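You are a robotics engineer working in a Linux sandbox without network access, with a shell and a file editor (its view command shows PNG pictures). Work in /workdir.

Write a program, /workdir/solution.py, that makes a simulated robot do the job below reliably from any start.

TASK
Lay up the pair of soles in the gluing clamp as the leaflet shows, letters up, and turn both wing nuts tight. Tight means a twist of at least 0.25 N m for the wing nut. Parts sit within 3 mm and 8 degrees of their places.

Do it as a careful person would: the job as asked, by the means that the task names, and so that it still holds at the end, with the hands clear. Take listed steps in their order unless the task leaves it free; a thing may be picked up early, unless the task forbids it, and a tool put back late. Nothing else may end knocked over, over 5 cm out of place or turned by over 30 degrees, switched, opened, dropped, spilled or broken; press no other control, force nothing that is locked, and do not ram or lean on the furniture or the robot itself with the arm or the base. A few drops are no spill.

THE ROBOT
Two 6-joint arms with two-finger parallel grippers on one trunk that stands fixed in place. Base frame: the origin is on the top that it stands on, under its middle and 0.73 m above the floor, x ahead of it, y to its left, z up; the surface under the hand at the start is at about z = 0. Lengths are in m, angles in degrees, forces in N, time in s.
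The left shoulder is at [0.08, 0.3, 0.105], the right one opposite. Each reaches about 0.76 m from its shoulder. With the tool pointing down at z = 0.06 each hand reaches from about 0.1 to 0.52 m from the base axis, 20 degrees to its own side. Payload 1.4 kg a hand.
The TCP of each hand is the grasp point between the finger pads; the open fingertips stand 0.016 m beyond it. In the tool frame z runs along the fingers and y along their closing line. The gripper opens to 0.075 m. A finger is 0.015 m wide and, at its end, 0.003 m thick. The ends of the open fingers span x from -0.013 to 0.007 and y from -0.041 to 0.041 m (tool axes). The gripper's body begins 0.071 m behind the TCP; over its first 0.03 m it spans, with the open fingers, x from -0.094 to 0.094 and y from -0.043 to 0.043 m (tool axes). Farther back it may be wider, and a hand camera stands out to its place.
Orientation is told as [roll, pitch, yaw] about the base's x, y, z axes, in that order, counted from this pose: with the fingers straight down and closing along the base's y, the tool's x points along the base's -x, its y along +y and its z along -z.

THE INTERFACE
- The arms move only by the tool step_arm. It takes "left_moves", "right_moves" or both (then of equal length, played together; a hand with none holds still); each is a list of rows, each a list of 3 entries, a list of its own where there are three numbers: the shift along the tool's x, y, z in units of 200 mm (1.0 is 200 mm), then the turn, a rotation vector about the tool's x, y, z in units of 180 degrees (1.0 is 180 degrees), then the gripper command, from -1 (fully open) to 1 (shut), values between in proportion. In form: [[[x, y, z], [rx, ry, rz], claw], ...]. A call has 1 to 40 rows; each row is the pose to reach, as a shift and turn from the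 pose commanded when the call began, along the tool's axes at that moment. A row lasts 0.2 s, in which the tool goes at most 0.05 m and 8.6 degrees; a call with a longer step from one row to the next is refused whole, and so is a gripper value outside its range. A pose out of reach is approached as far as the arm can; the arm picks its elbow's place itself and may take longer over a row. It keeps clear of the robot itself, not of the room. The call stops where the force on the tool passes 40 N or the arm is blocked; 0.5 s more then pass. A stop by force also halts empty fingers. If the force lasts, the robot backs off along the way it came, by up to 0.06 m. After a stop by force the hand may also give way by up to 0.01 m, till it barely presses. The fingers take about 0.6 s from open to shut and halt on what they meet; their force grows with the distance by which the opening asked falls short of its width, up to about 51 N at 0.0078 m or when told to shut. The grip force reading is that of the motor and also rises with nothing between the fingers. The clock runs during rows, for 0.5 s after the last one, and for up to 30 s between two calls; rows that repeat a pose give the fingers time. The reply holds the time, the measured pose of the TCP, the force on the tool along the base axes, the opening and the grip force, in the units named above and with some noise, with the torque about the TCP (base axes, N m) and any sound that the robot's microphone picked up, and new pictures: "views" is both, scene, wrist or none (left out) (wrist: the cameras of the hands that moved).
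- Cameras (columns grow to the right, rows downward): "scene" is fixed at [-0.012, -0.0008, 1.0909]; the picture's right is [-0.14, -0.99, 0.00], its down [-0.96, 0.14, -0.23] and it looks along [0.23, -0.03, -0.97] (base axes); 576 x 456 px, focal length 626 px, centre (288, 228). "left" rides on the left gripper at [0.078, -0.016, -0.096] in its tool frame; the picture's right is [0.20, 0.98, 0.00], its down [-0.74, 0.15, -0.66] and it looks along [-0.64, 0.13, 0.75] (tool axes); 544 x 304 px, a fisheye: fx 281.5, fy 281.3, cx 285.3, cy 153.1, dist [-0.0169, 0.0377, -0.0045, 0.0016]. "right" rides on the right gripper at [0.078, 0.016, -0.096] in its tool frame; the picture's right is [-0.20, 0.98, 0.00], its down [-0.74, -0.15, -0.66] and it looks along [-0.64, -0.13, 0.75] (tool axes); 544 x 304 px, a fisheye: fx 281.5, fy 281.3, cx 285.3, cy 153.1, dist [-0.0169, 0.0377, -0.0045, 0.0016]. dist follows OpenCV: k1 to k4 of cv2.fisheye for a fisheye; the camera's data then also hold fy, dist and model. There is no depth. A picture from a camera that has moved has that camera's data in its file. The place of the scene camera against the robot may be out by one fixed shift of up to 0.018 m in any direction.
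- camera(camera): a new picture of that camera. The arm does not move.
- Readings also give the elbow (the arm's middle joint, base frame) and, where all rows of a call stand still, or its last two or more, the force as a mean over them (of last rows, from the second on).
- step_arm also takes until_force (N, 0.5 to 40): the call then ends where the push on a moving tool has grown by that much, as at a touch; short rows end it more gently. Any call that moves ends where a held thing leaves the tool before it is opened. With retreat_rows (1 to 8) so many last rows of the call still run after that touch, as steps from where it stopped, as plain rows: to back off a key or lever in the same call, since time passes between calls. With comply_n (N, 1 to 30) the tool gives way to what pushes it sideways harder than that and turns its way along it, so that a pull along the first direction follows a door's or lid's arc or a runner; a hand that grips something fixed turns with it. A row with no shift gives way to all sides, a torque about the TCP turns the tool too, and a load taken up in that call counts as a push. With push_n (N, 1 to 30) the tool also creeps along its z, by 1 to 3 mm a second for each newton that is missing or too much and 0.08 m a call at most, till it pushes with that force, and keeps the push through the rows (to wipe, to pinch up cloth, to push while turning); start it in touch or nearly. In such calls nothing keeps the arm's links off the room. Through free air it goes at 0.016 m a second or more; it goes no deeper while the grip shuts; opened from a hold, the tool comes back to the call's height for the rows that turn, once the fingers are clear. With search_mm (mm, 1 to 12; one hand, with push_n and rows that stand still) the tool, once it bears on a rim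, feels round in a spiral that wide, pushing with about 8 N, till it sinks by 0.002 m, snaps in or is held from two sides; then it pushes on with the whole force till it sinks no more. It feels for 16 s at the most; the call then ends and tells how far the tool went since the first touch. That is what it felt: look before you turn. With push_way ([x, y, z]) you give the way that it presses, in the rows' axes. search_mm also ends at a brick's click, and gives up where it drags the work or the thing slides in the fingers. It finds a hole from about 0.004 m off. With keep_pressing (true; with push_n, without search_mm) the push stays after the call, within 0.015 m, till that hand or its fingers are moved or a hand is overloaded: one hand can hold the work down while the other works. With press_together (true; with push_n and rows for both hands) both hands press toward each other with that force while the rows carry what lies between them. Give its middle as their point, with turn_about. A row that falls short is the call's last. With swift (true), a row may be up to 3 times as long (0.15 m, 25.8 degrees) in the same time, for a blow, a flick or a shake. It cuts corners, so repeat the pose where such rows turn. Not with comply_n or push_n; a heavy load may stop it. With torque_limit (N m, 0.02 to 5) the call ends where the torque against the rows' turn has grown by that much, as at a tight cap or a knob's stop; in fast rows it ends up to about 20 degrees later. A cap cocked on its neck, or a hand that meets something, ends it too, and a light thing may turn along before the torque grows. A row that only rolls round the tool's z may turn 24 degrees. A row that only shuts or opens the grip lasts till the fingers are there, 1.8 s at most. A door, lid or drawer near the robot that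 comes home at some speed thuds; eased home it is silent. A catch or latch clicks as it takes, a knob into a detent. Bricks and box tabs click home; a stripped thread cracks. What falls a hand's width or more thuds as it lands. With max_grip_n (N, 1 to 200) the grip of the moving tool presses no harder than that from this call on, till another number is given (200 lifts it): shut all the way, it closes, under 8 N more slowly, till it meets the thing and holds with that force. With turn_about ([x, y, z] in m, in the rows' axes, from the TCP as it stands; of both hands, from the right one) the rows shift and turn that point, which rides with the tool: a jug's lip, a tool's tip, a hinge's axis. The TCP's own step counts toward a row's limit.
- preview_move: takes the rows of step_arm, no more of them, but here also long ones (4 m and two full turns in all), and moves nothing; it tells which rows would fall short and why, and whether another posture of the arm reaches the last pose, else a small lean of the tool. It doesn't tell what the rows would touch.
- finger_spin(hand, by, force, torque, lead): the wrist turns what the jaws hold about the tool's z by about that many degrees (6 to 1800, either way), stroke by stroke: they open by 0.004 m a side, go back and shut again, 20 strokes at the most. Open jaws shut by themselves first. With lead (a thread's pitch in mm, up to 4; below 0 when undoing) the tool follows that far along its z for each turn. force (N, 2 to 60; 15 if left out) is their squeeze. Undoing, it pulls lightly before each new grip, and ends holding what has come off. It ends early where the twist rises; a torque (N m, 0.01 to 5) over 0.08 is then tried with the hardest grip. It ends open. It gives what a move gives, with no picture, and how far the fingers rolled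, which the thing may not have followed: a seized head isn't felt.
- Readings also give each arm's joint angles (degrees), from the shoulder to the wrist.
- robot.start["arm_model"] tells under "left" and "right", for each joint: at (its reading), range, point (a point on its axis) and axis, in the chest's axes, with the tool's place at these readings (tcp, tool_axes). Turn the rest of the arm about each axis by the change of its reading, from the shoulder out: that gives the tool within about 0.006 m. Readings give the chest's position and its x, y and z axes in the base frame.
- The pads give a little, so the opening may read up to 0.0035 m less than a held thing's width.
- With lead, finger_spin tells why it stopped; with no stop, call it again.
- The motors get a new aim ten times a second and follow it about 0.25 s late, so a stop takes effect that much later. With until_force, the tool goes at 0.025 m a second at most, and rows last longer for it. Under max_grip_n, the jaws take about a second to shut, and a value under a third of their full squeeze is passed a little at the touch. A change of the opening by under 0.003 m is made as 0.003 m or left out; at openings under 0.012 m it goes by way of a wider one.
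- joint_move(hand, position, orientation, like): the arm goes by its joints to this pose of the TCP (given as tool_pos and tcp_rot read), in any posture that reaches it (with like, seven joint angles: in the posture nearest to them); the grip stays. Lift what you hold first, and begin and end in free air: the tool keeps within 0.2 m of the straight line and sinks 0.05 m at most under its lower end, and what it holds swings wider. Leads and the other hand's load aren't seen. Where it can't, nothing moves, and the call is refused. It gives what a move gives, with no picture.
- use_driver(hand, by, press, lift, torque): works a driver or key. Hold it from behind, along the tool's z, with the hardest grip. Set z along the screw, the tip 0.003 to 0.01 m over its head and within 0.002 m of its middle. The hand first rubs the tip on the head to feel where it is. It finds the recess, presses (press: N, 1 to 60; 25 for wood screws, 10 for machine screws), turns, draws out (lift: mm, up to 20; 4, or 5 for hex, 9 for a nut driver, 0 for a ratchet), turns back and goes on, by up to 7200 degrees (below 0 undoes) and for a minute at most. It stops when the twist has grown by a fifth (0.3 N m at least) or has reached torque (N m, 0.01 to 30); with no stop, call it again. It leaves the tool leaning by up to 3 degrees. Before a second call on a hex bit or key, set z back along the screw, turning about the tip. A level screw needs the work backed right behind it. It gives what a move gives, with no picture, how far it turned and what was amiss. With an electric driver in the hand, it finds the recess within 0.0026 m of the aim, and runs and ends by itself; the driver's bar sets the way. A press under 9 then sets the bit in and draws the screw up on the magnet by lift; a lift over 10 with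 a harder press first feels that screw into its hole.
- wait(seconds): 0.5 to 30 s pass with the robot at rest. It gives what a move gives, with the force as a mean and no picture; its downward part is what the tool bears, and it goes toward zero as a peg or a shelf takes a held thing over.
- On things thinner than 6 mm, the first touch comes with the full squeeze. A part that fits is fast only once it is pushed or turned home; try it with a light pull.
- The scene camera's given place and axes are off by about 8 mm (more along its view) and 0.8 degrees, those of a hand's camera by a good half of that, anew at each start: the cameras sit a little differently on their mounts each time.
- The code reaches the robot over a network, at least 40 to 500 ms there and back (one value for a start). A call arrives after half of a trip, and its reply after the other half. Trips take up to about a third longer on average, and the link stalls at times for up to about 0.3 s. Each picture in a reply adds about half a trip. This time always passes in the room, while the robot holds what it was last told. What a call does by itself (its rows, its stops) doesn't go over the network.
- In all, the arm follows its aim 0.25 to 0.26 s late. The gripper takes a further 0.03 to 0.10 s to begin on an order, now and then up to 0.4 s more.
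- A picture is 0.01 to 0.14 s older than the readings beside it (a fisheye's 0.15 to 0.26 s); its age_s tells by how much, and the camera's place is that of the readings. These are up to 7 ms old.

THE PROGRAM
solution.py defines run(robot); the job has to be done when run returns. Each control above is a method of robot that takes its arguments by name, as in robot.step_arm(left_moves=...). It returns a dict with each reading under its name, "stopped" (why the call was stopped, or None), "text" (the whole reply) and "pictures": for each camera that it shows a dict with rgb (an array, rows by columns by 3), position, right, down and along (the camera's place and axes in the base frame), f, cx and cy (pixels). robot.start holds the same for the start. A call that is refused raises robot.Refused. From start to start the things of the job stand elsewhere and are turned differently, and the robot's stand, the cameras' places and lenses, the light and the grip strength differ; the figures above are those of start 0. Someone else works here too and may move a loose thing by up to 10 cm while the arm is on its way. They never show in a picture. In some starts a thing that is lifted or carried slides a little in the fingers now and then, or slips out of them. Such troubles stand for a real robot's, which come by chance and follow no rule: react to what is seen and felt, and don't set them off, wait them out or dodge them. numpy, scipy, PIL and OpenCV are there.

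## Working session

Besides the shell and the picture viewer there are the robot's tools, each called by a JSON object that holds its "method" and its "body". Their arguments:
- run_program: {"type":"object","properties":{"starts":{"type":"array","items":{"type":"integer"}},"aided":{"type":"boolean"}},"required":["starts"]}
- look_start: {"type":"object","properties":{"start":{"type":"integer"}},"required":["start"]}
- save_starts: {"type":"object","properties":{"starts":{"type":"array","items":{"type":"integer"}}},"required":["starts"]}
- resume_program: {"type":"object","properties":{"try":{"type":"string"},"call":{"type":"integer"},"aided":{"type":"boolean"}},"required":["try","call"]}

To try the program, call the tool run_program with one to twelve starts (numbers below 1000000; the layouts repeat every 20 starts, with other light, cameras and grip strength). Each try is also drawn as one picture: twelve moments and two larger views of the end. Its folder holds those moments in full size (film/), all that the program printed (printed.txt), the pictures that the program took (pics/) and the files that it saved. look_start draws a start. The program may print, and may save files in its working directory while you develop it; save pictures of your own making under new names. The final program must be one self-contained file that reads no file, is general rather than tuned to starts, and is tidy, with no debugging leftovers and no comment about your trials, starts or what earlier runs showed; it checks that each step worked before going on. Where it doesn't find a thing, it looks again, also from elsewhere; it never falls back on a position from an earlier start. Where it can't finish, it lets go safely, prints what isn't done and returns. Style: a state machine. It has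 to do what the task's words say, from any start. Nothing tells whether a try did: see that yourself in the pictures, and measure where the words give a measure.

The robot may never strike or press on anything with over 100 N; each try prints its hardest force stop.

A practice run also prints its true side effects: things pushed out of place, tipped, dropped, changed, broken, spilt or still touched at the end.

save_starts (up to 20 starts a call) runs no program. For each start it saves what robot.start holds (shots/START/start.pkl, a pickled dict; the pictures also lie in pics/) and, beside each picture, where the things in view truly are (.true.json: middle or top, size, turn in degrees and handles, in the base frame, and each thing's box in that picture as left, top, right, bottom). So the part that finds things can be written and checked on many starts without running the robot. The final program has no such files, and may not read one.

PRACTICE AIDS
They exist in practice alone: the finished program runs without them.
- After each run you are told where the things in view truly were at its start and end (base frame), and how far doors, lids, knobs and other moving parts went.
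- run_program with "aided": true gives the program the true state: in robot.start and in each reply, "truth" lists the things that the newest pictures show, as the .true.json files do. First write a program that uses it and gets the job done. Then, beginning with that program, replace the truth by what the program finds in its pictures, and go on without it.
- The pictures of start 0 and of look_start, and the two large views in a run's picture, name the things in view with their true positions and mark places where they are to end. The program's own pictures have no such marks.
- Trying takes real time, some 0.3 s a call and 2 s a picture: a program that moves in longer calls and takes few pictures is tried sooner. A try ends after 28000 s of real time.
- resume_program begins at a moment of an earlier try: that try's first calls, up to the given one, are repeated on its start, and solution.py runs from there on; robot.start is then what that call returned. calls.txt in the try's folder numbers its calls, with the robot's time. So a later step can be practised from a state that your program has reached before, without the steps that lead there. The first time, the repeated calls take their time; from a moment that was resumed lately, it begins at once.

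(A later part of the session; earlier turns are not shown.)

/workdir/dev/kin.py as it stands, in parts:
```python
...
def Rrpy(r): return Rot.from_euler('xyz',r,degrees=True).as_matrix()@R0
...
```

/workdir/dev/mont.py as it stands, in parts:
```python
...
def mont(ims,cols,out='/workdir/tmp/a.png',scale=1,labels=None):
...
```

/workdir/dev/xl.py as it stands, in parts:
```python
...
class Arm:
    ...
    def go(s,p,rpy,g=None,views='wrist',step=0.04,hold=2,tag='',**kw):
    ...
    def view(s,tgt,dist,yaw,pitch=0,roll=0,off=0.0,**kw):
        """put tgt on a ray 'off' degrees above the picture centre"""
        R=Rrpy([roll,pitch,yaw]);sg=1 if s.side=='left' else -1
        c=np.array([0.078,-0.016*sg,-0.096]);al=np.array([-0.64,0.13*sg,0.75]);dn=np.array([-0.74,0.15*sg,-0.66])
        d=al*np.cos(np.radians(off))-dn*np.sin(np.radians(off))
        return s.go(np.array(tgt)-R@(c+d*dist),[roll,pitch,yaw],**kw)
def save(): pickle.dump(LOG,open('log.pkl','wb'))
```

View /workdir/tmp/a.png

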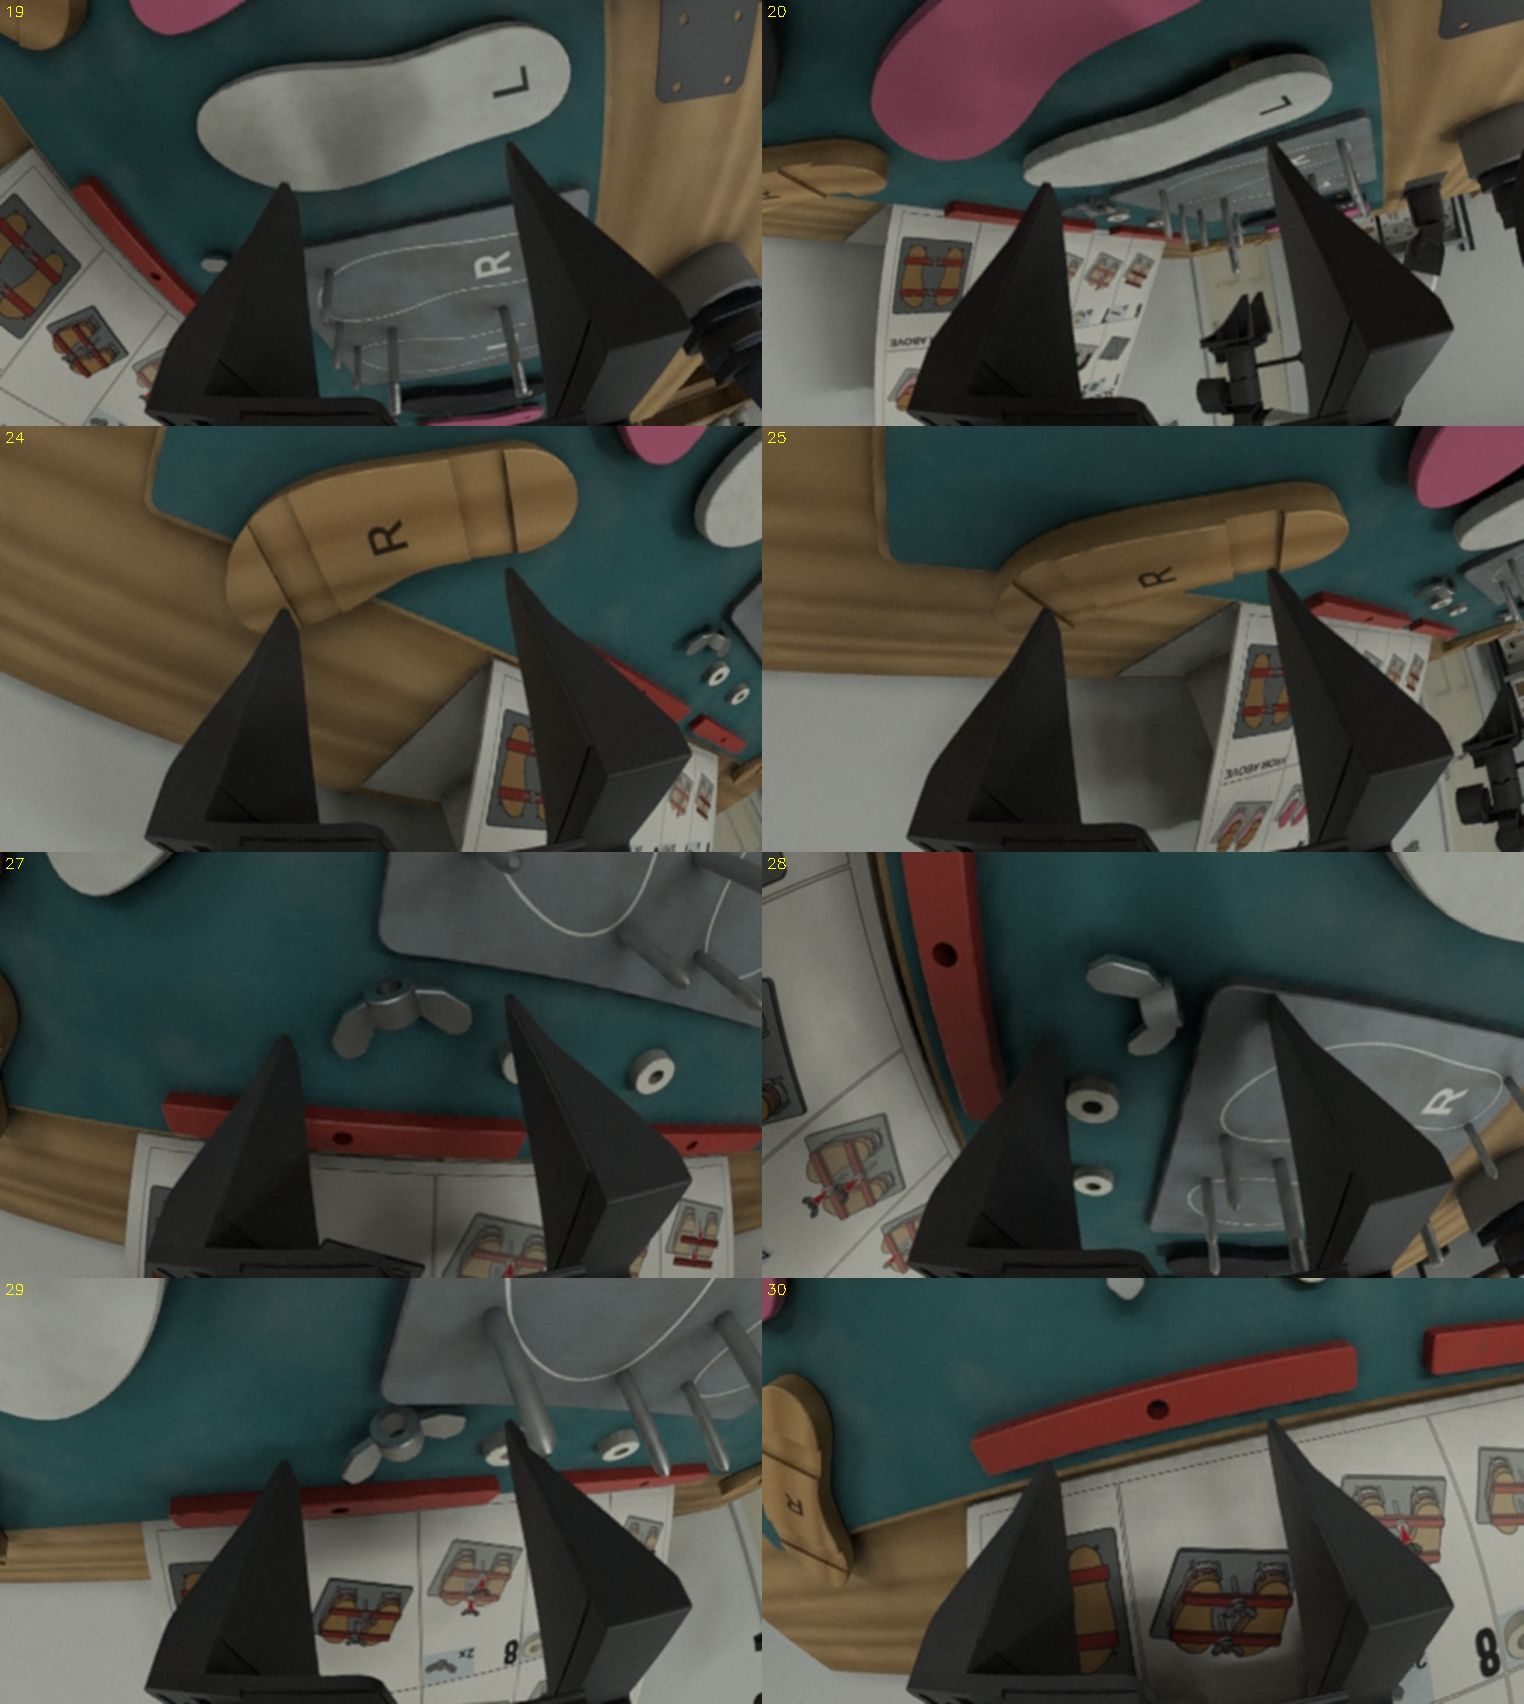

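```bash
cd /workdir; cat > dev/cam.py <<'EOF'
import numpy as np, cv2, pickle
from kin import *
from scipy.ndimage import map_coordinates
np.set_printoptions(precision=4,suppress=True,linewidth=200)
def campose(p):
    R=np.array([p['right'],p['down'],p['along']]).T
    U,_,V=np.linalg.svd(R); return U@V,np.array(p['position'],float)
def proj(p,R,t,X):
    Y=(np.asarray(X)-t)@R
    if 'dist' in p:
        r=np.hypot(Y[...,0],Y[...,1])+1e-12;th=np.arctan2(r,Y[...,2]);k=p['dist'];t2=np.minimum(th*th,2.2)
        d=th*(1+t2*(k[0]+t2*(k[1]+t2*(k[2]+t2*k[3]))))/r
        return np.stack([p['f']*Y[...,0]*d+p['cx'],p['fy']*Y[...,1]*d+p['cy']],-1)
    return np.stack([p['f']*Y[...,0]/Y[...,2]+p['cx'],p['f']*Y[...,1]/Y[...,2]+p['cy']],-1)
def rays(p,uv):
    uv=np.asarray(uv,float)
    x=(uv[...,0]-p['cx'])/p['f'];y=(uv[...,1]-p['cy'])/p.get('fy',p['f'])
    if 'dist' in p:
        d=np.hypot(x,y)+1e-12;th=d.copy();k=p['dist']
        for _ in range(8):
            t2=th*th;th=d/(1+t2*(k[0]+t2*(k[1]+t2*(k[2]+t2*k[3]))))
        return np.stack([x/d*np.sin(th),y/d*np.sin(th),np.cos(th)],-1)
    v=np.stack([x,y,np.ones_like(x)],-1);return v/np.linalg.norm(v,axis=-1,keepdims=True)
def onplane(p,R,t,uv,z):
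    d=rays(p,uv)@R.T;return t+d*((z-t[2])/d[...,2])[...,None]
def rect(p,R,t,c,z,half=0.12,res=0.0004):
    a=np.arange(-half,half,res);X,Y=np.meshgrid(-a,-a,indexing='ij')
    uv=proj(p,R,t,np.stack([X+c[0],Y+c[1],np.full_like(X,z)],-1)).astype(np.float32)
    return cv2.remap(p['rgb'],uv[...,0],uv[...,1],cv2.INTER_CUBIC)
def load(run):
    L=pickle.load(open(f'/workdir/runs/{run}/log.pkl','rb'));return L,[o['pictures'].get(o['side']) if o.get('pictures') else None for o in L]
EOF
cat > /tmp/t.py <<'EOF'
import sys; sys.path.insert(0,'/workdir/dev')
from cam import *; from mont import mont
L,P=load('004_start3')
ims=[]
idx=[1,2,3,4,6,7,10,13]
for i in idx:
    R,t=campose(P[i]);im=rect(P[i],R,t,[0.243,-0.066],0.016,0.14,0.0008).copy()
    cv2.rectangle(im,(50,50),(300,300),(255,0,0),1);ims.append(im)
mont(ims,4,labels=idx)
EOF
python3 /tmp/t.py
```

```text
(no output)
```

View /workdir/tmp/a.png

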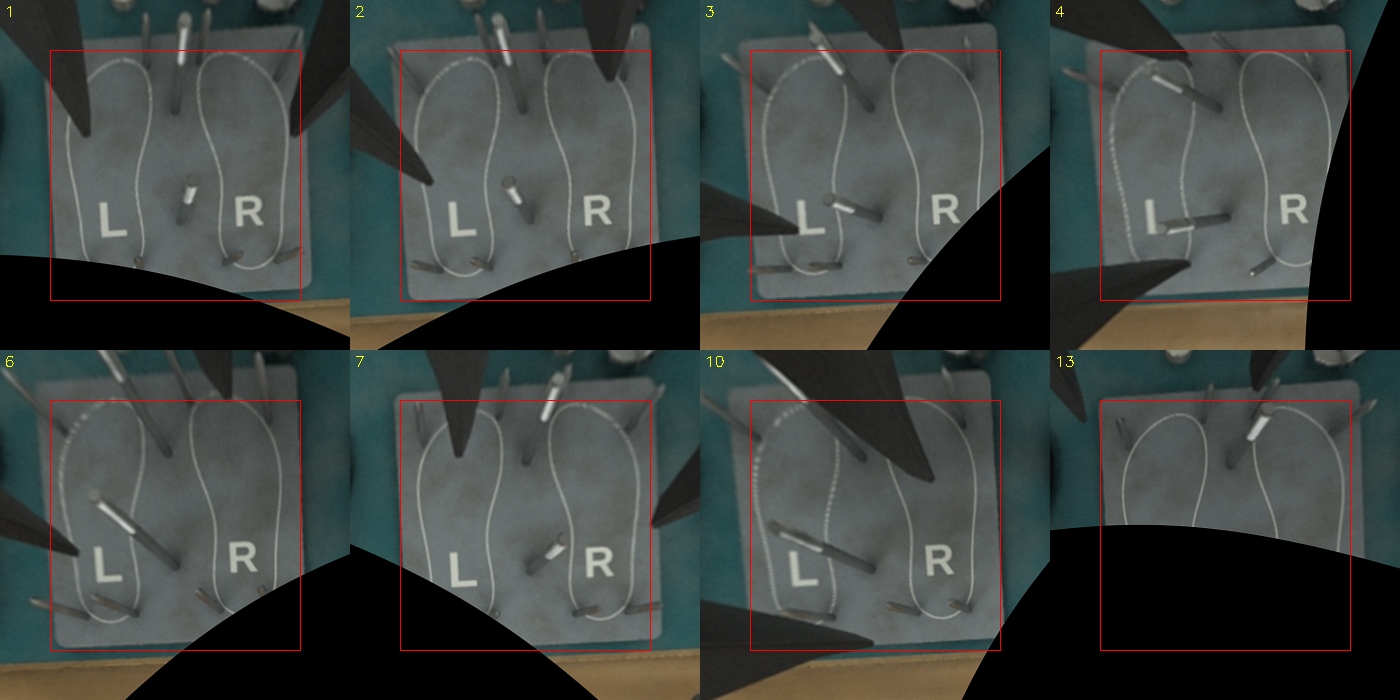

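```bash
cd /workdir; cat > dev/ba_bed.py <<'EOF'
import sys; sys.path.insert(0,'/workdir/dev')
from cam import *; from mont import mont
from scipy.interpolate import CubicSpline
from scipy.optimize import least_squares
L,P=load('004_start3')
C=np.array([0.243,-0.066,0]);Z=0.016
H=cv2.getPerspectiveTransform(np.float32([[38,40],[298,27],[312,288],[58,300]]),np.float32([[100,100],[100,-100],[-100,-100],[-100,100]]))
pts=np.float32([(215,50),(250,65),(275,100),(283,140),(282,180),(278,220),(272,250),(250,270),(228,262),(218,235),(215,200),(210,165),(198,125),(192,85),(198,60)])
o=cv2.perspectiveTransform(pts[None],H)[0].astype(float)/1000;o[:,1]*=-1   # left outline
def resamp(o,n):
    c=np.vstack([o,o[:1]]);s=np.r_[0,np.cumsum(np.linalg.norm(np.diff(c,axis=0),axis=1))]
    f=CubicSpline(s,c,bc_type='periodic');t=np.linspace(0,s[-1],2000);d=f(t);ss=np.r_[0,np.cumsum(np.linalg.norm(np.diff(d,axis=0),axis=1))]
    tt=np.interp(np.arange(n)/n*ss[-1],ss,t);T=f(tt,1);T/=np.linalg.norm(T,axis=1)[:,None]
    return f(tt),T
NC=44
ctl,_=resamp(o,NC)
def model(ctl):
    p,T=resamp(ctl,176);return p,T
def plate():
    a=np.arange(-0.085,0.086,0.005);X=[];T=[];N=[]
    for k in range(4):
        R=rz(90*k);X.append(np.c_[np.full_like(a,0.1),a,np.full_like(a,Z)]@R.T);T.append(np.tile(R[:,1],(len(a),1)));N.append(np.tile(R[:,0],(len(a),1)))
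    return np.vstack(X),np.vstack(T),np.vstack(N)
PX,PT,PN=plate()
def finger_mask(rgb):
    g=cv2.GaussianBlur(rgb.astype(np.float32),(0,0),1.5).max(2)
    return cv2.dilate((g<62).astype(np.uint8),np.ones((9,9)))
def meas(p,R,t,X,T,rng,kind,side=None):
    uv=proj(p,R,t,X);d=proj(p,R,t,X+T*1e-4)-uv;d/=np.linalg.norm(d,axis=1)[:,None];n=np.c_[d[:,1],-d[:,0]]
    if side is not None: n*=np.sign(((proj(p,R,t,X+side*1e-4)-uv)*n).sum(1))[:,None]
    s=np.arange(-rng-3,rng+3.01,0.25);g=p['g'] if kind=='ridge' else p['r']
    pr=0
    for a in (-2,-1,0,1,2):
        q=uv[:,None]+s[None,:,None]*n[:,None]+a*d[:,None];pr=pr+map_coordinates(g,[q[...,1],q[...,0]],order=1,mode='nearest')/5
    if kind=='ridge': r=pr[:,12:-12]-np.maximum(pr[:,:-24],pr[:,24:])*0.5-np.minimum(pr[:,:-24],pr[:,24:])*0.5;ok2=np.abs(pr[:,:-24]-pr[:,24:])
    else: r=pr[:,8:-16]-pr[:,16:-8];ok2=np.zeros_like(r)
    k=r.argmax(1);i=np.arange(len(k));kk=np.clip(k,1,r.shape[1]-2);a,b,c=r[i,kk-1],r[i,kk],r[i,kk+1]
    off=s[12:-12][kk]+0.25*np.clip(0.5*(a-c)/(a-2*b+c-1e-9),-1,1)
    m=uv+n*off[:,None];ok=(k==kk)&(b>12)&(ok2[i,kk]<b*0.7)&(m[:,0]>4)&(m[:,0]<539)&(m[:,1]>4)&(m[:,1]<299)
    ok&=p['fm'][np.clip(m[:,1],0,303).astype(int),np.clip(m[:,0],0,543).astype(int)]==0 if kind=='ridge' else p['fm2'][np.clip(m[:,1],0,303).astype(int),np.clip(m[:,0],0,543).astype(int)]==0
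    return m,n,ok
def both(ctl):
    p,T=model(ctl);z=np.full((len(p),1),Z)
    return np.vstack([np.c_[p,z],np.c_[p*[1,-1],z]]),np.vstack([np.c_[T,0*z],np.c_[T*[1,-1],0*z]])
idx=list(range(1,17));poses={}
med=np.median([P[i]['rgb'] for i in range(1,34)],axis=0);FM=cv2.dilate((np.percentile([P[i]['rgb'].max(2) for i in range(1,34)],80,axis=0)<85).astype(np.uint8),np.ones((9,9)))
for i in idx:
    p=P[i];p['g']=cv2.GaussianBlur(p['rgb'].astype(np.float32).mean(2),(0,0),0.6);p['r']=cv2.GaussianBlur(p['rgb'][...,0].astype(np.float32),(0,0),0.6);p['fm']=p['fm2']=FM
    R,t=campose(p);t=t-C
    rid=np.clip(p['g']-cv2.medianBlur(p['g'].astype(np.uint8),9),0,25);rid=cv2.GaussianBlur(rid,(0,0),2.0)
    X,T=both(ctl);best=(-1,)
    for a in np.arange(-4,4.1,0.5):
      for b in np.arange(-4,4.1,0.5):
        for c in range(-5,6,1):
          for dz in (0,0.006,0.012):
            R2=R@Rot.from_rotvec([a,b,c],degrees=True).as_matrix();uv=proj(p,R2,t-[0,0,dz],X[::3])
            sc=map_coordinates(rid,[uv[:,1],uv[:,0]],order=0).sum()
            if sc>best[0]: best=(sc,R2,t-[0,0,dz])
    poses[i]=best[1:]
for it,rng in enumerate([8,6,4,3,2,2,2]):
    X,T=both(ctl);M={}
    for i in idx:
        R,t=poses[i];m,n,ok=meas(P[i],R,t,X,T,rng,'ridge');m2,n2,ok2=meas(P[i],R,t,PX,PT,rng+2,'edge',PN);ok2&=((t-PX)*PN).sum(1)<0
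        M[i]=(m,n,ok,m2,n2,ok2)
    c0,T0=resamp(ctl,NC);N0=np.c_[T0[:,1],-T0[:,0]]
    def unpack(x): return c0+N0*x[:NC,None]*1e-3*(it>0),{i:(poses[i][0]@Rot.from_rotvec(x[NC+6*k:NC+6*k+3]*0.01).as_matrix(),poses[i][1]+x[NC+6*k+3:NC+6*k+6]*1e-3) for k,i in enumerate(idx)}
    def f(x):
        c,ps=unpack(x);X,T=both(c);r=[]
        for i in idx:
            m,n,ok,m2,n2,ok2=M[i];r+=[((proj(P[i],*ps[i],X[ok])-m[ok])*n[ok]).sum(1),((proj(P[i],*ps[i],PX[ok2])-m2[ok2])*n2[ok2]).sum(1)]
        return np.concatenate(r+[x*0.02])
    s=least_squares(f,np.zeros(NC+6*len(idx)),loss='cauchy',f_scale=max(0.3,rng/6),max_nfev=12,diff_step=None)
    ctl,poses=unpack(s.x);print(it,len(s.fun),np.median(np.abs(s.fun)))
pickle.dump((ctl,poses),open('/workdir/dev/bed_ba.pkl','wb'))
p,T=resamp(ctl,1000);print('bbox',p.min(0),p.max(0),p.max(0)-p.min(0),(p.max(0)+p.min(0))/2)
for i in idx:
    R,t=campose(P[i]);R2,t2=poses[i];print(i,(t2+C-t)*1000,Rot.from_matrix(R2@R.T).as_rotvec(degrees=True),M[i][2].sum(),M[i][5].sum())
st=[]
for i in idx:
    p=dict(P[i]);im=rect(p,*poses[i],[0,0],Z,0.11,0.00025).astype(np.float32);p['rgb']=(1-FM)*255;m=rect(p,*poses[i],[0,0],Z,0.11,0.00025);im[m<250]=np.nan;st.append(im)
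im=np.nan_to_num(np.nanmedian(st,axis=0));cv2.imwrite('/workdir/tmp/a.png',np.clip(im*1.4,0,255).astype(np.uint8)[...,::-1])
EOF
time python3 dev/ba_bed.py 2>&1 | grep -v Warn
```

```text
Traceback (most recent call last):
  File "/workdir/dev/ba_bed.py", line 46, in <module>
    med=np.median([P[i]['rgb'] for i in range(1,34)],axis=0);FM=cv2.dilate((np.percentile([P[i]['rgb'].max(2) for i in range(1,34)],80,axis=0)<85).astype(np.uint8),np.ones((9,9)))
                   ~~~~^^^^^^^
TypeError: 'NoneType' object is not subscriptable
real	0m0.430s
user	0m0.536s
sys	0m0.062s
```

View /workdir/tmp/a.png

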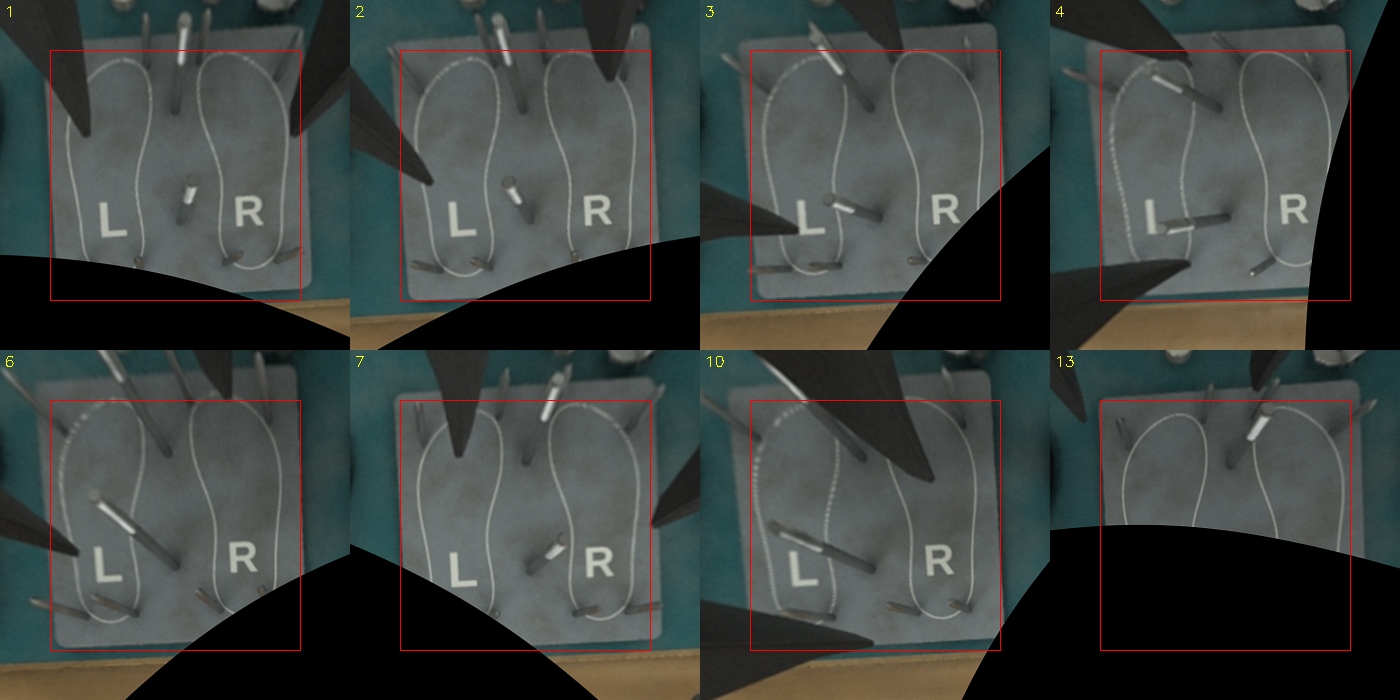

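```bash
cd /workdir; sed -i "s/^med=np.median.*;FM=/FM=/; s/for i in range(1,34)\],80/for i in range(1,34) if P[i]],80/" dev/ba_bed.py; time python3 dev/ba_bed.py 2>&1 | grep -v Warn
```

```text
0 4896 0.9834684086023969
1 4862 0.10335686627162677
2 4937 0.05599259591005866
3 4931 0.05451543835562835
4 4918 0.0537928062504571
5 4919 0.053758071769881816
6 4920 0.053865300336222915
bbox [-0.0825  0.0184] [0.0832 0.0851] [0.1657 0.0667] [0.0004 0.0518]
1 [ 4.1285  3.3364 -2.1192] [ 1.0672  1.782  -3.0804] 275 55
2 [ 1.1332  4.0181 -3.0677] [ 1.0169  1.9904 -3.1986] 276 65
3 [-2.2903  2.0831 -5.062 ] [ 1.0462  2.2621 -3.1846] 267 70
4 [-5.8416 -0.8089 -7.368 ] [ 0.9012  2.2347 -3.1931] 242 61
5 [-7.3874 -3.5517 -9.3303] [ 0.72    2.3274 -2.9536] 247 60
6 [-2.5635  2.5342 -3.1963] [ 1.2448  2.4892 -2.3221] 268 44
7 [ 5.9492  2.1644 -2.1178] [ 0.9544  1.698  -2.9392] 286 65
8 [ 8.1028 -0.5556 -2.8846] [ 0.8188  1.6438 -3.074 ] 249 79
9 [ 3.1015  3.4919 -2.3355] [ 1.1882  1.7814 -3.2686] 251 68
10 [-4.5078  1.562  -5.7359] [ 0.8469  2.1695 -3.1831] 229 43
11 [ 3.7937  2.5687 -2.4423] [ 1.9016  1.494  -2.99  ] 166 64
12 [-3.5095  0.4494 -6.5039] [ 1.5177  1.9616 -3.2309] 210 78
13 [ 6.1483  3.0094 -2.5411] [ 1.1339  1.9461 -3.2828] 176 58
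14 [-1.8163  0.2043 -6.8738] [ 1.0438  2.2285 -3.1968] 156 64
15 [ 4.7387  3.9408 -3.4174] [ 0.4097  1.9975 -3.2122] 245 78
16 [-2.679   2.1981 -5.6693] [ 0.189   2.3377 -3.241 ] 225 60
real	0m24.569s
user	0m32.295s
sys	0m1.019s
```

View /workdir/tmp/a.png

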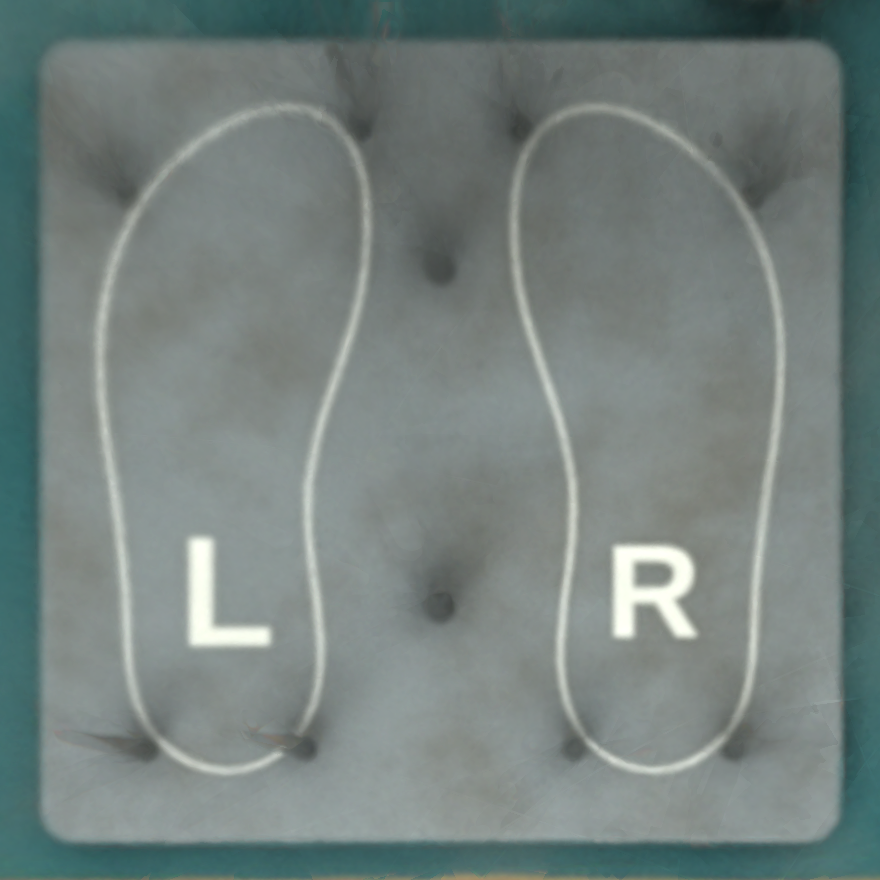

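```bash
cd /workdir; cat > /tmp/t.py <<'EOF'
import sys; sys.path.insert(0,'/workdir/dev')
from cam import *
from scipy.optimize import least_squares
L,P=load('004_start3');ctl,poses=pickle.load(open('dev/bed_ba.pkl','rb'));C=np.array([0.243,-0.066,0])
idx=list(poses)
Q={};Mt=[]
for i in idx:
    o=L[i];Rt=Rrpy(o['right_tcp_rot']);pt=np.array(o['right_tool_pos']);R,t=campose(P[i])
    Mt.append(np.r_[Rt.T@(t-pt),Rot.from_matrix(Rt.T@R).as_rotvec()])
Mt=np.array(Mt);print(Mt.mean(0),Mt.std(0));m=Mt.mean(0);Rm=Rot.from_rotvec(m[3:]).as_matrix()
for i in idx:
    R,t=campose(P[i]);Rt=R@Rm.T;Q[i]=ik('right',t-Rt@m[:3],Rt)
def f(x,show=False):
    r=[]
    for i in idx:
        p,R=fk('right',Q[i]+x[:6]);Rc=R@Rm@Rot.from_rotvec(x[6:9],degrees=True).as_matrix();t=p+R@(m[:3]+x[9:12]*1e-3)
        e=np.r_[(poses[i][1]+C+x[12:15]*1e-3-t)*1000,Rot.from_matrix(poses[i][0]@Rc.T).as_rotvec(degrees=True)*3];r.append(e)
        if show:
            Rt=poses[i][0]@(Rm@Rot.from_rotvec(x[6:9],degrees=True).as_matrix()).T;q=ik('right',poses[i][1]+C+x[12:15]*1e-3-Rt@(m[:3]+x[9:12]*1e-3),Rt)
            print(i,np.round(e[:3],2),np.round(e[3:]/3,2),'dq',np.round(q-Q[i]-x[:6],2),np.round(Q[i]))
    return np.concatenate(r+[x[:6]*0.1,x[6:9]*1,x[9:12]*0.15,x[12:15]*0.5])
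s=least_squares(f,np.zeros(15));print(s.x);f(s.x,True)
EOF
python3 /tmp/t.py
```

```text
[ 0.0787  0.0158 -0.0965 -0.515  -0.6335  1.6913] [0.0004 0.0005 0.0001 0.0005 0.0009 0.0006]
[-1.057   0.2152  0.8125 -0.3753 -2.0687  2.0691 -0.1388  0.2238  0.1889 -2.103   0.2548  0.9524  0.5243  1.3901  1.1854]
1 [-0.85  0.07  0.05] [ 0.06 -0.07  0.05] dq [ 0.14 -0.13  0.11 -0.08  0.01  0.1 ] [52.  8. 91. 81. 90. 52.]
2 [-0.05  0.02  0.12] [-0.02 -0.01 -0.06] dq [-0.01 -0.01 -0.02  0.04  0.02  0.05] [53.  8. 91. 82. 90. 23.]
3 [ 0.26 -0.64  0.02] [ 0.06  0.09 -0.04] dq [-0.16 -0.08  0.09 -0.   -0.11 -0.11] [54.  7. 91. 82. 90. -6.]
4 [-0.68 -0.61  0.03] [ 0.03 -0.07 -0.05] dq [ 0.03 -0.22  0.22 -0.07  0.04  0.07] [ 54.   6.  93.  82.  90. -36.]
5 [-1.42  0.39  0.21] [-0.   -0.05  0.19] dq [ 0.32 -0.2   0.18 -0.01  0.04  0.14] [ 54.   5.  94.  82.  90. -66.]
6 [-0.57 -1.19  0.27] [-0.01  0.05  0.16] dq [-0.   -0.23  0.13  0.14 -0.08 -0.15] [ 56. -14. 113.  66.  93.  10.]
7 [-1.11  0.41  0.04] [ 0.   -0.05  0.19] dq [ 0.23 -0.02 -0.01 -0.01  0.04  0.04] [51.  8. 91. 82. 90. 71.]
8 [-0.65  0.38 -0.06] [-0.02 -0.05  0.07] dq [ 0.14 -0.01  0.01 -0.02  0.05  0.08] [50.  7. 91. 82. 90. 95.]
9 [ 0.62 -0.3  -0.04] [ 0.08 -0.06 -0.12] dq [-0.19 -0.06  0.03 -0.07 -0.   -0.07] [ 50.  -4. 111.  73.  90.  40.]
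10 [-0.01 -0.4  -0.36] [ 0.02 -0.09 -0.04] dq [-0.05 -0.1   0.15 -0.11  0.07 -0.01] [ 57.  -3. 110.  73.  90. -13.]
11 [1.03 0.15 0.77] [ 0.31 -0.1   0.13] dq [-0.08  0.1  -0.34  0.   -0.2  -0.21] [35. 13. 92. 74. 90. 25.]
12 [ 0.69 -0.25  0.45] [ 0.13 -0.06 -0.09] dq [-0.15  0.02 -0.19  0.05 -0.06 -0.07] [ 41.  13.  93.  75.  90. -29.]
13 [1.54 0.82 0.36] [-0.08  0.13 -0.16] dq [-0.12  0.45 -0.71  0.4  -0.04  0.04] [47. 28. 71. 80. 90. 37.]
14 [ 0.49 -0.32 -0.49] [ 0.01  0.03 -0.06] dq [-0.11  0.02  0.08 -0.09 -0.03 -0.05] [ 52.  30.  69.  81.  90. -18.]
15 [ 0.57  0.55 -1.06] [-0.29  0.04 -0.06] dq [-0.03  0.3  -0.12  0.08  0.11  0.04] [61. 13. 92. 75. 90. 51.]
16 [-0.01  0.57 -0.61] [-0.31  0.02 -0.09] dq [ 0.03  0.28 -0.09  0.09  0.11  0.13] [66. 16. 89. 75. 90. -4.]
```

```bash
cd /workdir; cat > solution.py <<'EOF'
import sys; sys.path.insert(0,'/workdir/dev')
from xl import *
def run(robot):
    L=Arm(robot,'left');R=Arm(robot,'right')
    R.go([0.35,-0.25,0.16],[0,-20,0],views=None)
    L.go([0.35,0.25,0.16],[0,-20,0],views=None)
    R.go([0.42,-0.33,0.3],[0,-70,0],views=None)
    L.go([0.42,0.33,0.3],[0,-70,0],views=None)
    for g in [-1,-0.5,0,0.5,1]:
        R.go([0.42,-0.33,0.3],[0,-70,0],g=g,hold=5,tag='grip')
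        L.go([0.42,0.33,0.3],[0,-70,0],g=g,hold=5,tag='grip')
    R.go([0.33,-0.25,0.16],[0,-20,0],views=None,g=-1)
    L.go([0.33,0.25,0.16],[0,-20,0],views=None,g=-1)
    for yaw in [0,45,90,135,-45]:
        L.go([0.28,0.06,0.14],[0,0,yaw-45 if yaw>=0 else -135],views=None,g=-0.3)
        R.view([0.28,0.06,0.20],0.27,80,-48,off=12,tag='other')
    L.go([0.28,0.06,0.14],[0,0,-100],views=None,g=-0.3)
    R.view([0.28,0.06,0.20],0.27,80,-48,off=12,tag='other')
    L.go([0.28,0.06,0.14],[0,0,-10],views=None,g=-0.3)
    R.view([0.28,0.06,0.20],0.27,80,-48,off=12,tag='other')
    save()
EOF
```

```text
(no output)
```

{"method": "run_program", "body": {"starts": [3]}}

```text
start 3: the program ran to its end; ended at 62 s after 29 calls; force stops 0; side effects: none; picture: runs/005_start3/film.png
truly, at the start (base frame, m): steel clamp bed middle [0.243, -0.066, 0.049], turned -90.0 degrees; black left outsole middle [0.241, 0.108, 0.021], turned -3.0 degrees; white left midsole middle [0.241, -0.242, 0.022], turned 2.0 degrees; pink left footbed middle [0.241, 0.206, 0.021], turned -2.0 degrees; left wooden pressure pad middle [0.416, 0.287, 0.019], turned 143.0 degrees; black right outsole middle [0.241, -0.435, 0.021], turned 3.0 degrees; white right midsole middle [0.241, 0.307, 0.022], turned -2.0 degrees; pink right footbed middle [0.241, -0.337, 0.021], turned 2.0 degrees; right wooden pressure pad middle [0.414, -0.393, 0.019], turned -45.0 degrees; red clamp bar middle [0.43, 0.039, 0.015], turned -90.0 degrees; white nylon washer middle [0.381, -0.031, 0.014], turned -90.0 degrees; red clamp bar middle [0.43, -0.171, 0.015], turned -90.0 degrees; white nylon washer middle [0.381, -0.101, 0.014], turned -90.0 degrees; wing nut middle [0.352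, 0.145, 0.019], turned 70.0 degrees; wing nut middle [0.365, -0.156, 0.019], turned 113.0 degrees; clamp leaflet middle [0.56, -0.08, 0.133], turned -90.0 degrees
truly, at the end (base frame, m): steel clamp bed middle [0.243, -0.066, 0.049], turned -90.0 degrees; black left outsole middle [0.241, 0.108, 0.021], turned -3.0 degrees; white left midsole middle [0.241, -0.242, 0.022], turned 2.0 degrees; pink left footbed middle [0.241, 0.206, 0.021], turned -2.0 degrees; left wooden pressure pad middle [0.416, 0.287, 0.019], turned 143.0 degrees; black right outsole middle [0.241, -0.435, 0.021], turned 3.0 degrees; white right midsole middle [0.241, 0.307, 0.022], turned -2.0 degrees; pink right footbed middle [0.241, -0.337, 0.021], turned 2.0 degrees; right wooden pressure pad middle [0.414, -0.393, 0.019], turned -45.0 degrees; red clamp bar middle [0.43, 0.039, 0.015], turned -90.0 degrees; white nylon washer middle [0.381, -0.031, 0.014], turned -90.0 degrees; red clamp bar middle [0.43, -0.171, 0.015], turned -90.0 degrees; white nylon washer middle [0.381, -0.101, 0.014], turned -90.0 degrees; wing nut middle [0.352, 0.145, 0.019], turned 70.0 degrees; wing nut middle [0.365, -0.156, 0.019], turned 113.0 degrees; teal work board middle [0.293, -0.066, 0.009], turned -90.0 degrees
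0.1] [0.7, 0.3, 0.1] 0.0379
9 grip left [0.42 0.33 0.3 ] [  0 -70   0] -> [0.4203, 0.3305, 0.3002] [-0.2, -69.9, 0.4] [0.0, 1.2, -0.5] 0.0379
10 grip right [ 0.42 -0.33  0.3 ] [  0 -70   0] -> [0.4191, -0.33, 0.2997] [0.2, -69.9, -0.1] [-0.8, 0.1, 0.2] 0.0191
11 grip left [0.42 0.33 0.3 ] [  0 -70   0] -> [0.4203, 0.3305, 0.3003] [-0.2, -69.9, 0.4] [-0.1, -0.5, -0.6] 0.0191
12 grip right [ 0.42 -0.33  0.3 ] [  0 -70   0] -> [0.4191, -0.33, 0.2997] [0.2, -69.9, -0.1] [0.1, 0.5, -0.3] 0.0
13 grip left [0.42 0.33 0.3 ] [  0 -70   0] -> [0.4206, 0.3297, 0.3003] [-0.1, -69.9, 0.2] [-0.7, 0.3, 0.0] 0.0
14  right [ 0.33 -0.25  0.16] [  0 -20   0] -> [0.33, -0.2501, 0.1599] [0.0, -20.0, 0.3] [-1.3, 0.0, -1.1] 0.075
15  left [0.33 0.25 0.16] [  0 -20   0] -> [0.3297, 0.25, 0.1602] [0.1, -20.1, 0.0] [-0.1, -0.5, -0.2] 0.075
16  left [0.28 0.06 0.14] [  0   0 -45] -> [0.2795, 0.061, 0.1392] [0.3, -0.3, -44.9] [-2.4, 3.1, -2.7] 0.049
17 other right [ 0.2465 -0.0727  0.2563] [  0 -48  80] -> [0.2466, -0.0728, 0.2561] [0.0, -48.0, 79.9] [-0.8, -1.4, -0.4] 0.075
18  left [0.28 0.06 0.14] [0 0 0] -> [0.2791, 0.0604, 0.1393] [0.2, 0.3, -0.5] [2.1, -2.1, 1.1] 0.049
19 other right [ 0.2465 -0.0727  0.2563] [  0 -48  80] -> [0.2465, -0.0727, 0.2562] [-0.1, -48.0, 80.0] [-0.5, -0.9, -0.3] 0.075
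20  left [0.28 0.06 0.14] [ 0  0 45] -> [0.2799, 0.0605, 0.1397] [0.4, 0.0, 44.7] [2.0, -1.5, 1.0] 0.049
21 other right [ 0.2465 -0.0727  0.2563] [  0 -48  80] -> [0.2465, -0.0727, 0.2563] [-0.1, -48.0, 80.0] [-0.4, -1.5, -0.2] 0.075
UNREACHABLE left [0.28 0.06 0.14] [0, 0, 90] [ 41.69813433   4.93365967  96.03707034  79.02926999  90.
 131.69813433]
22 other right [ 0.2465 -0.0727  0.2563] [  0 -48  80] -> [0.2465, -0.0727, 0.2563] [-0.1, -48.0, 80.0] [0.4, -0.9, -0.2] 0.075
!! None
23  left [0.28 0.06 0.14] [   0    0 -135] -> [0.2802, 0.0603, 0.1392] [-0.2, 0.3, -98.7] [2.6, -1.9, 1.4] 0.049
24 other right [ 0.2465 -0.0727  0.2563] [  0 -48  80] -> [0.2463, -0.0727, 0.2562] [0.0, -48.0, 79.9] [0.5, -0.7, -1.1] 0.0748
25  left [0.28 0.06 0.14] [   0    0 -100] -> [0.2801, 0.0604, 0.1392] [-0.2, 0.3, -98.6] [2.1, -1.5, 0.9] 0.049
26 other right [ 0.2465 -0.0727  0.2563] [  0 -48  80] -> [0.2463, -0.0727, 0.2562] [0.0, -48.0, 79.9] [-0.5, -0.3, 1.0] 0.0748
27  left [0.28 0.06 0.14] [  0   0 -10] -> [0.2797, 0.0603, 0.1392] [0.2, 0.4, -8.9] [3.0, -2.6, 1.5] 0.049
28 other right [ 0.2465 -0.0727  0.2563] [  0 -48  80] -> [0.2463, -0.0727, 0.2562] [0.0, -48.0, 79.9] [-0.4, 0.2, -0.3] 0.075
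```

```bash
cd /workdir; cat > /tmp/t.py <<'EOF'
import sys; sys.path.insert(0,'/workdir/dev')
from cam import *; from mont import mont
L,P=load('005_start3')
print(L[23]['text'][-900:-300])
g=lambda i:(255*(P[i]['rgb']/200.).clip(0,1)**0.55).astype(np.uint8)
idx=[4,8,12,17,19,26]
mont([g(i) for i in idx],2,scale=1.4,labels=idx)
EOF
python3 /tmp/t.py
```

```text
clock: 53.0
left_tool_pos: [0.2802, 0.0603, 0.1392]
left_tcp_rot: [-0.2, 0.3, -98.7]
left_contact_force: [2.6, -1.9, 1.4]
left_torque: [0.02, -0.01, 0.05]
left_width: 0.049
left_grip_force: 0.0
left_joint angles: [53.0, 18.8, 0.0, 79.4, 82.2, 90.0, -45.7]
left_elbow: [0.123, 0.2158, 0.355]
left hand out of reach, approached as far as the arm can: row 19 (row 19: the arm would meet the other arm; short by 0.0 m and 5.0 degrees)
right_tool_pos: [0.2463, -0.0727, 0.2562]
right_tcp_rot: [0.0, -48.0, 79.9]
right_contact_force: [0.0, -0.4, 0.0]
right_torque: [0.05, -0.13, -0.03]
right
```

View /workdir/tmp/a.png

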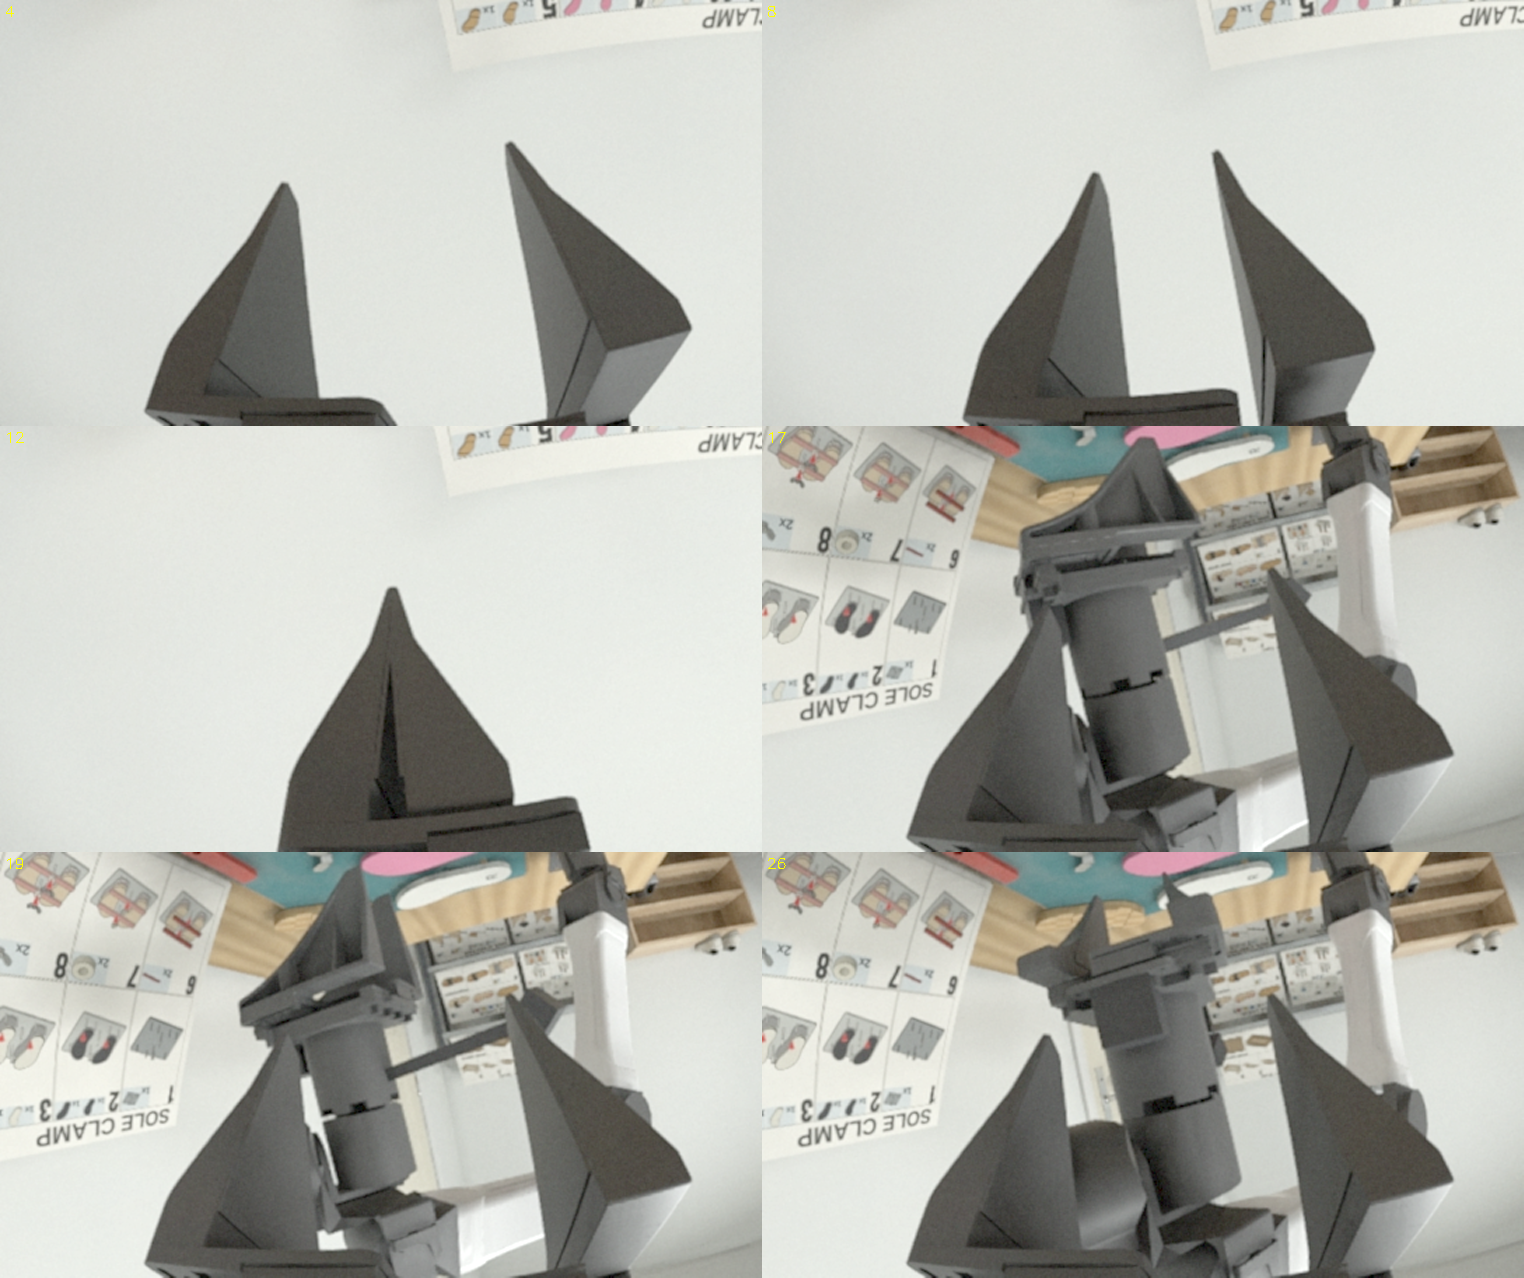

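```bash
cd /workdir; cat > dev/ba_finger.py <<'EOF'
import sys; sys.path.insert(0,'/workdir/dev')
from cam import *; from mont import mont
from scipy.optimize import least_squares
L,P=load('005_start3')
def nominal(sg):
    R=np.array([[0.205*sg,0.979,0.0],[-0.738,0.155*sg,-0.657],[-0.643,0.134*sg,0.754]]).T
    U,_,V=np.linalg.svd(R);return U@V,np.array([0.0785,-0.016*sg,-0.0962])
# nominal mounts from many readings
NOM={}
for side in ['left','right']:
    A=[]
    for st in range(20):
        d=pickle.load(open(f'shots/{st}/start.pkl','rb'));m=d['arm_model'][side];Rt=np.array(m['tool_axes']).T;pt=np.array(m['tcp'])+[0,0,0.105];R,t=campose(d['pictures'][side])
        A.append(np.r_[Rt.T@(t-pt),Rot.from_matrix(Rt.T@R).as_rotvec()])
    A=np.array(A);print(side,A.mean(0)*1000,A.std(0)*1000);NOM[side]=(Rot.from_rotvec(A.mean(0)[3:]).as_matrix(),A.mean(0)[:3])
Rn,tn=NOM['right']
a=np.array([(505,146),(514,143),(553,192),(678,298),(691,327),(633,415)])/1.4;b=np.array([(451,153),(458,151),(487,199),(604,318),(612,349),(583,413)])/1.4
V=[]
for u,v in zip(a,b):
    s=least_squares(lambda X:np.r_[proj(P[4],Rn,tn,X+[0,0.0375,0])-u,proj(P[4],Rn,tn,X+[0,0.01895,0])-v],[0,0,0.]);V.append(s.x);print(s.x*1000,s.fun)
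for u in [(298,207),(319,395),(547,415),(281,184),(288,184)]:
    d=rays(P[4],np.array(u)/1.4)@Rn.T;y=0.0375 if u[0]>400 else -0.0375;print(u,(tn+d*(y-tn[1])/d[1])*1000)
pickle.dump(NOM,open('dev/nom.pkl','wb'))
EOF
python3 dev/ba_finger.py; python3 - <<'EOF'
import sys; sys.path.insert(0,'/workdir/dev')
from cam import *; from mont import mont
L,P=load('005_start3')
g=lambda i,x,y:(255*(P[i]['rgb'][y:y+70,x:x+60]/200.).clip(0,1)**0.45).astype(np.uint8)
mont([g(4,175,120),g(4,345,92),g(12,250,105),g(5,180,95)],4,scale=6)
EOF
```

```text
left [  78.2244  -16.2076  -96.0116 -599.4113 -488.1208 1303.7524] [0.4784 0.4243 0.1732 0.8429 0.7679 0.8349]
right [  78.1564   16.2177  -96.5211 -514.8459 -632.7213 1689.8923] [0.7024 0.6189 0.1067 0.8956 0.793  0.945 ]
[ 5.84   -0.0179 15.2295] [-0.0662 -0.4497  0.0715  0.4476]
[ 9.2176  2.2089 10.7676] [-0.0242 -0.1676  0.0263  0.1664]
[  9.2019   7.0693 -15.6382] [-0.1813 -1.1607  0.1788  1.1451]
[  8.0088  25.6271 -56.415 ] [ 0.1905  0.7237 -0.1536 -0.6975]
[  9.3028  24.4779 -64.5187] [ 0.1135  0.3888 -0.0885 -0.3752]
[-64.5425  35.1391 -56.5729] [-1.2887 -4.8195  1.0708  4.7934]
(298, 207) [ -1.4149 -37.5      9.4946]
(319, 395) [-43.0736 -37.5    -43.4724]
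(547, 415) [-45.1393  37.5    -57.8772]
(281, 184) [ 12.4038 -37.5      5.2572]
(288, 184) [  8.7777 -37.5      9.9917]
```

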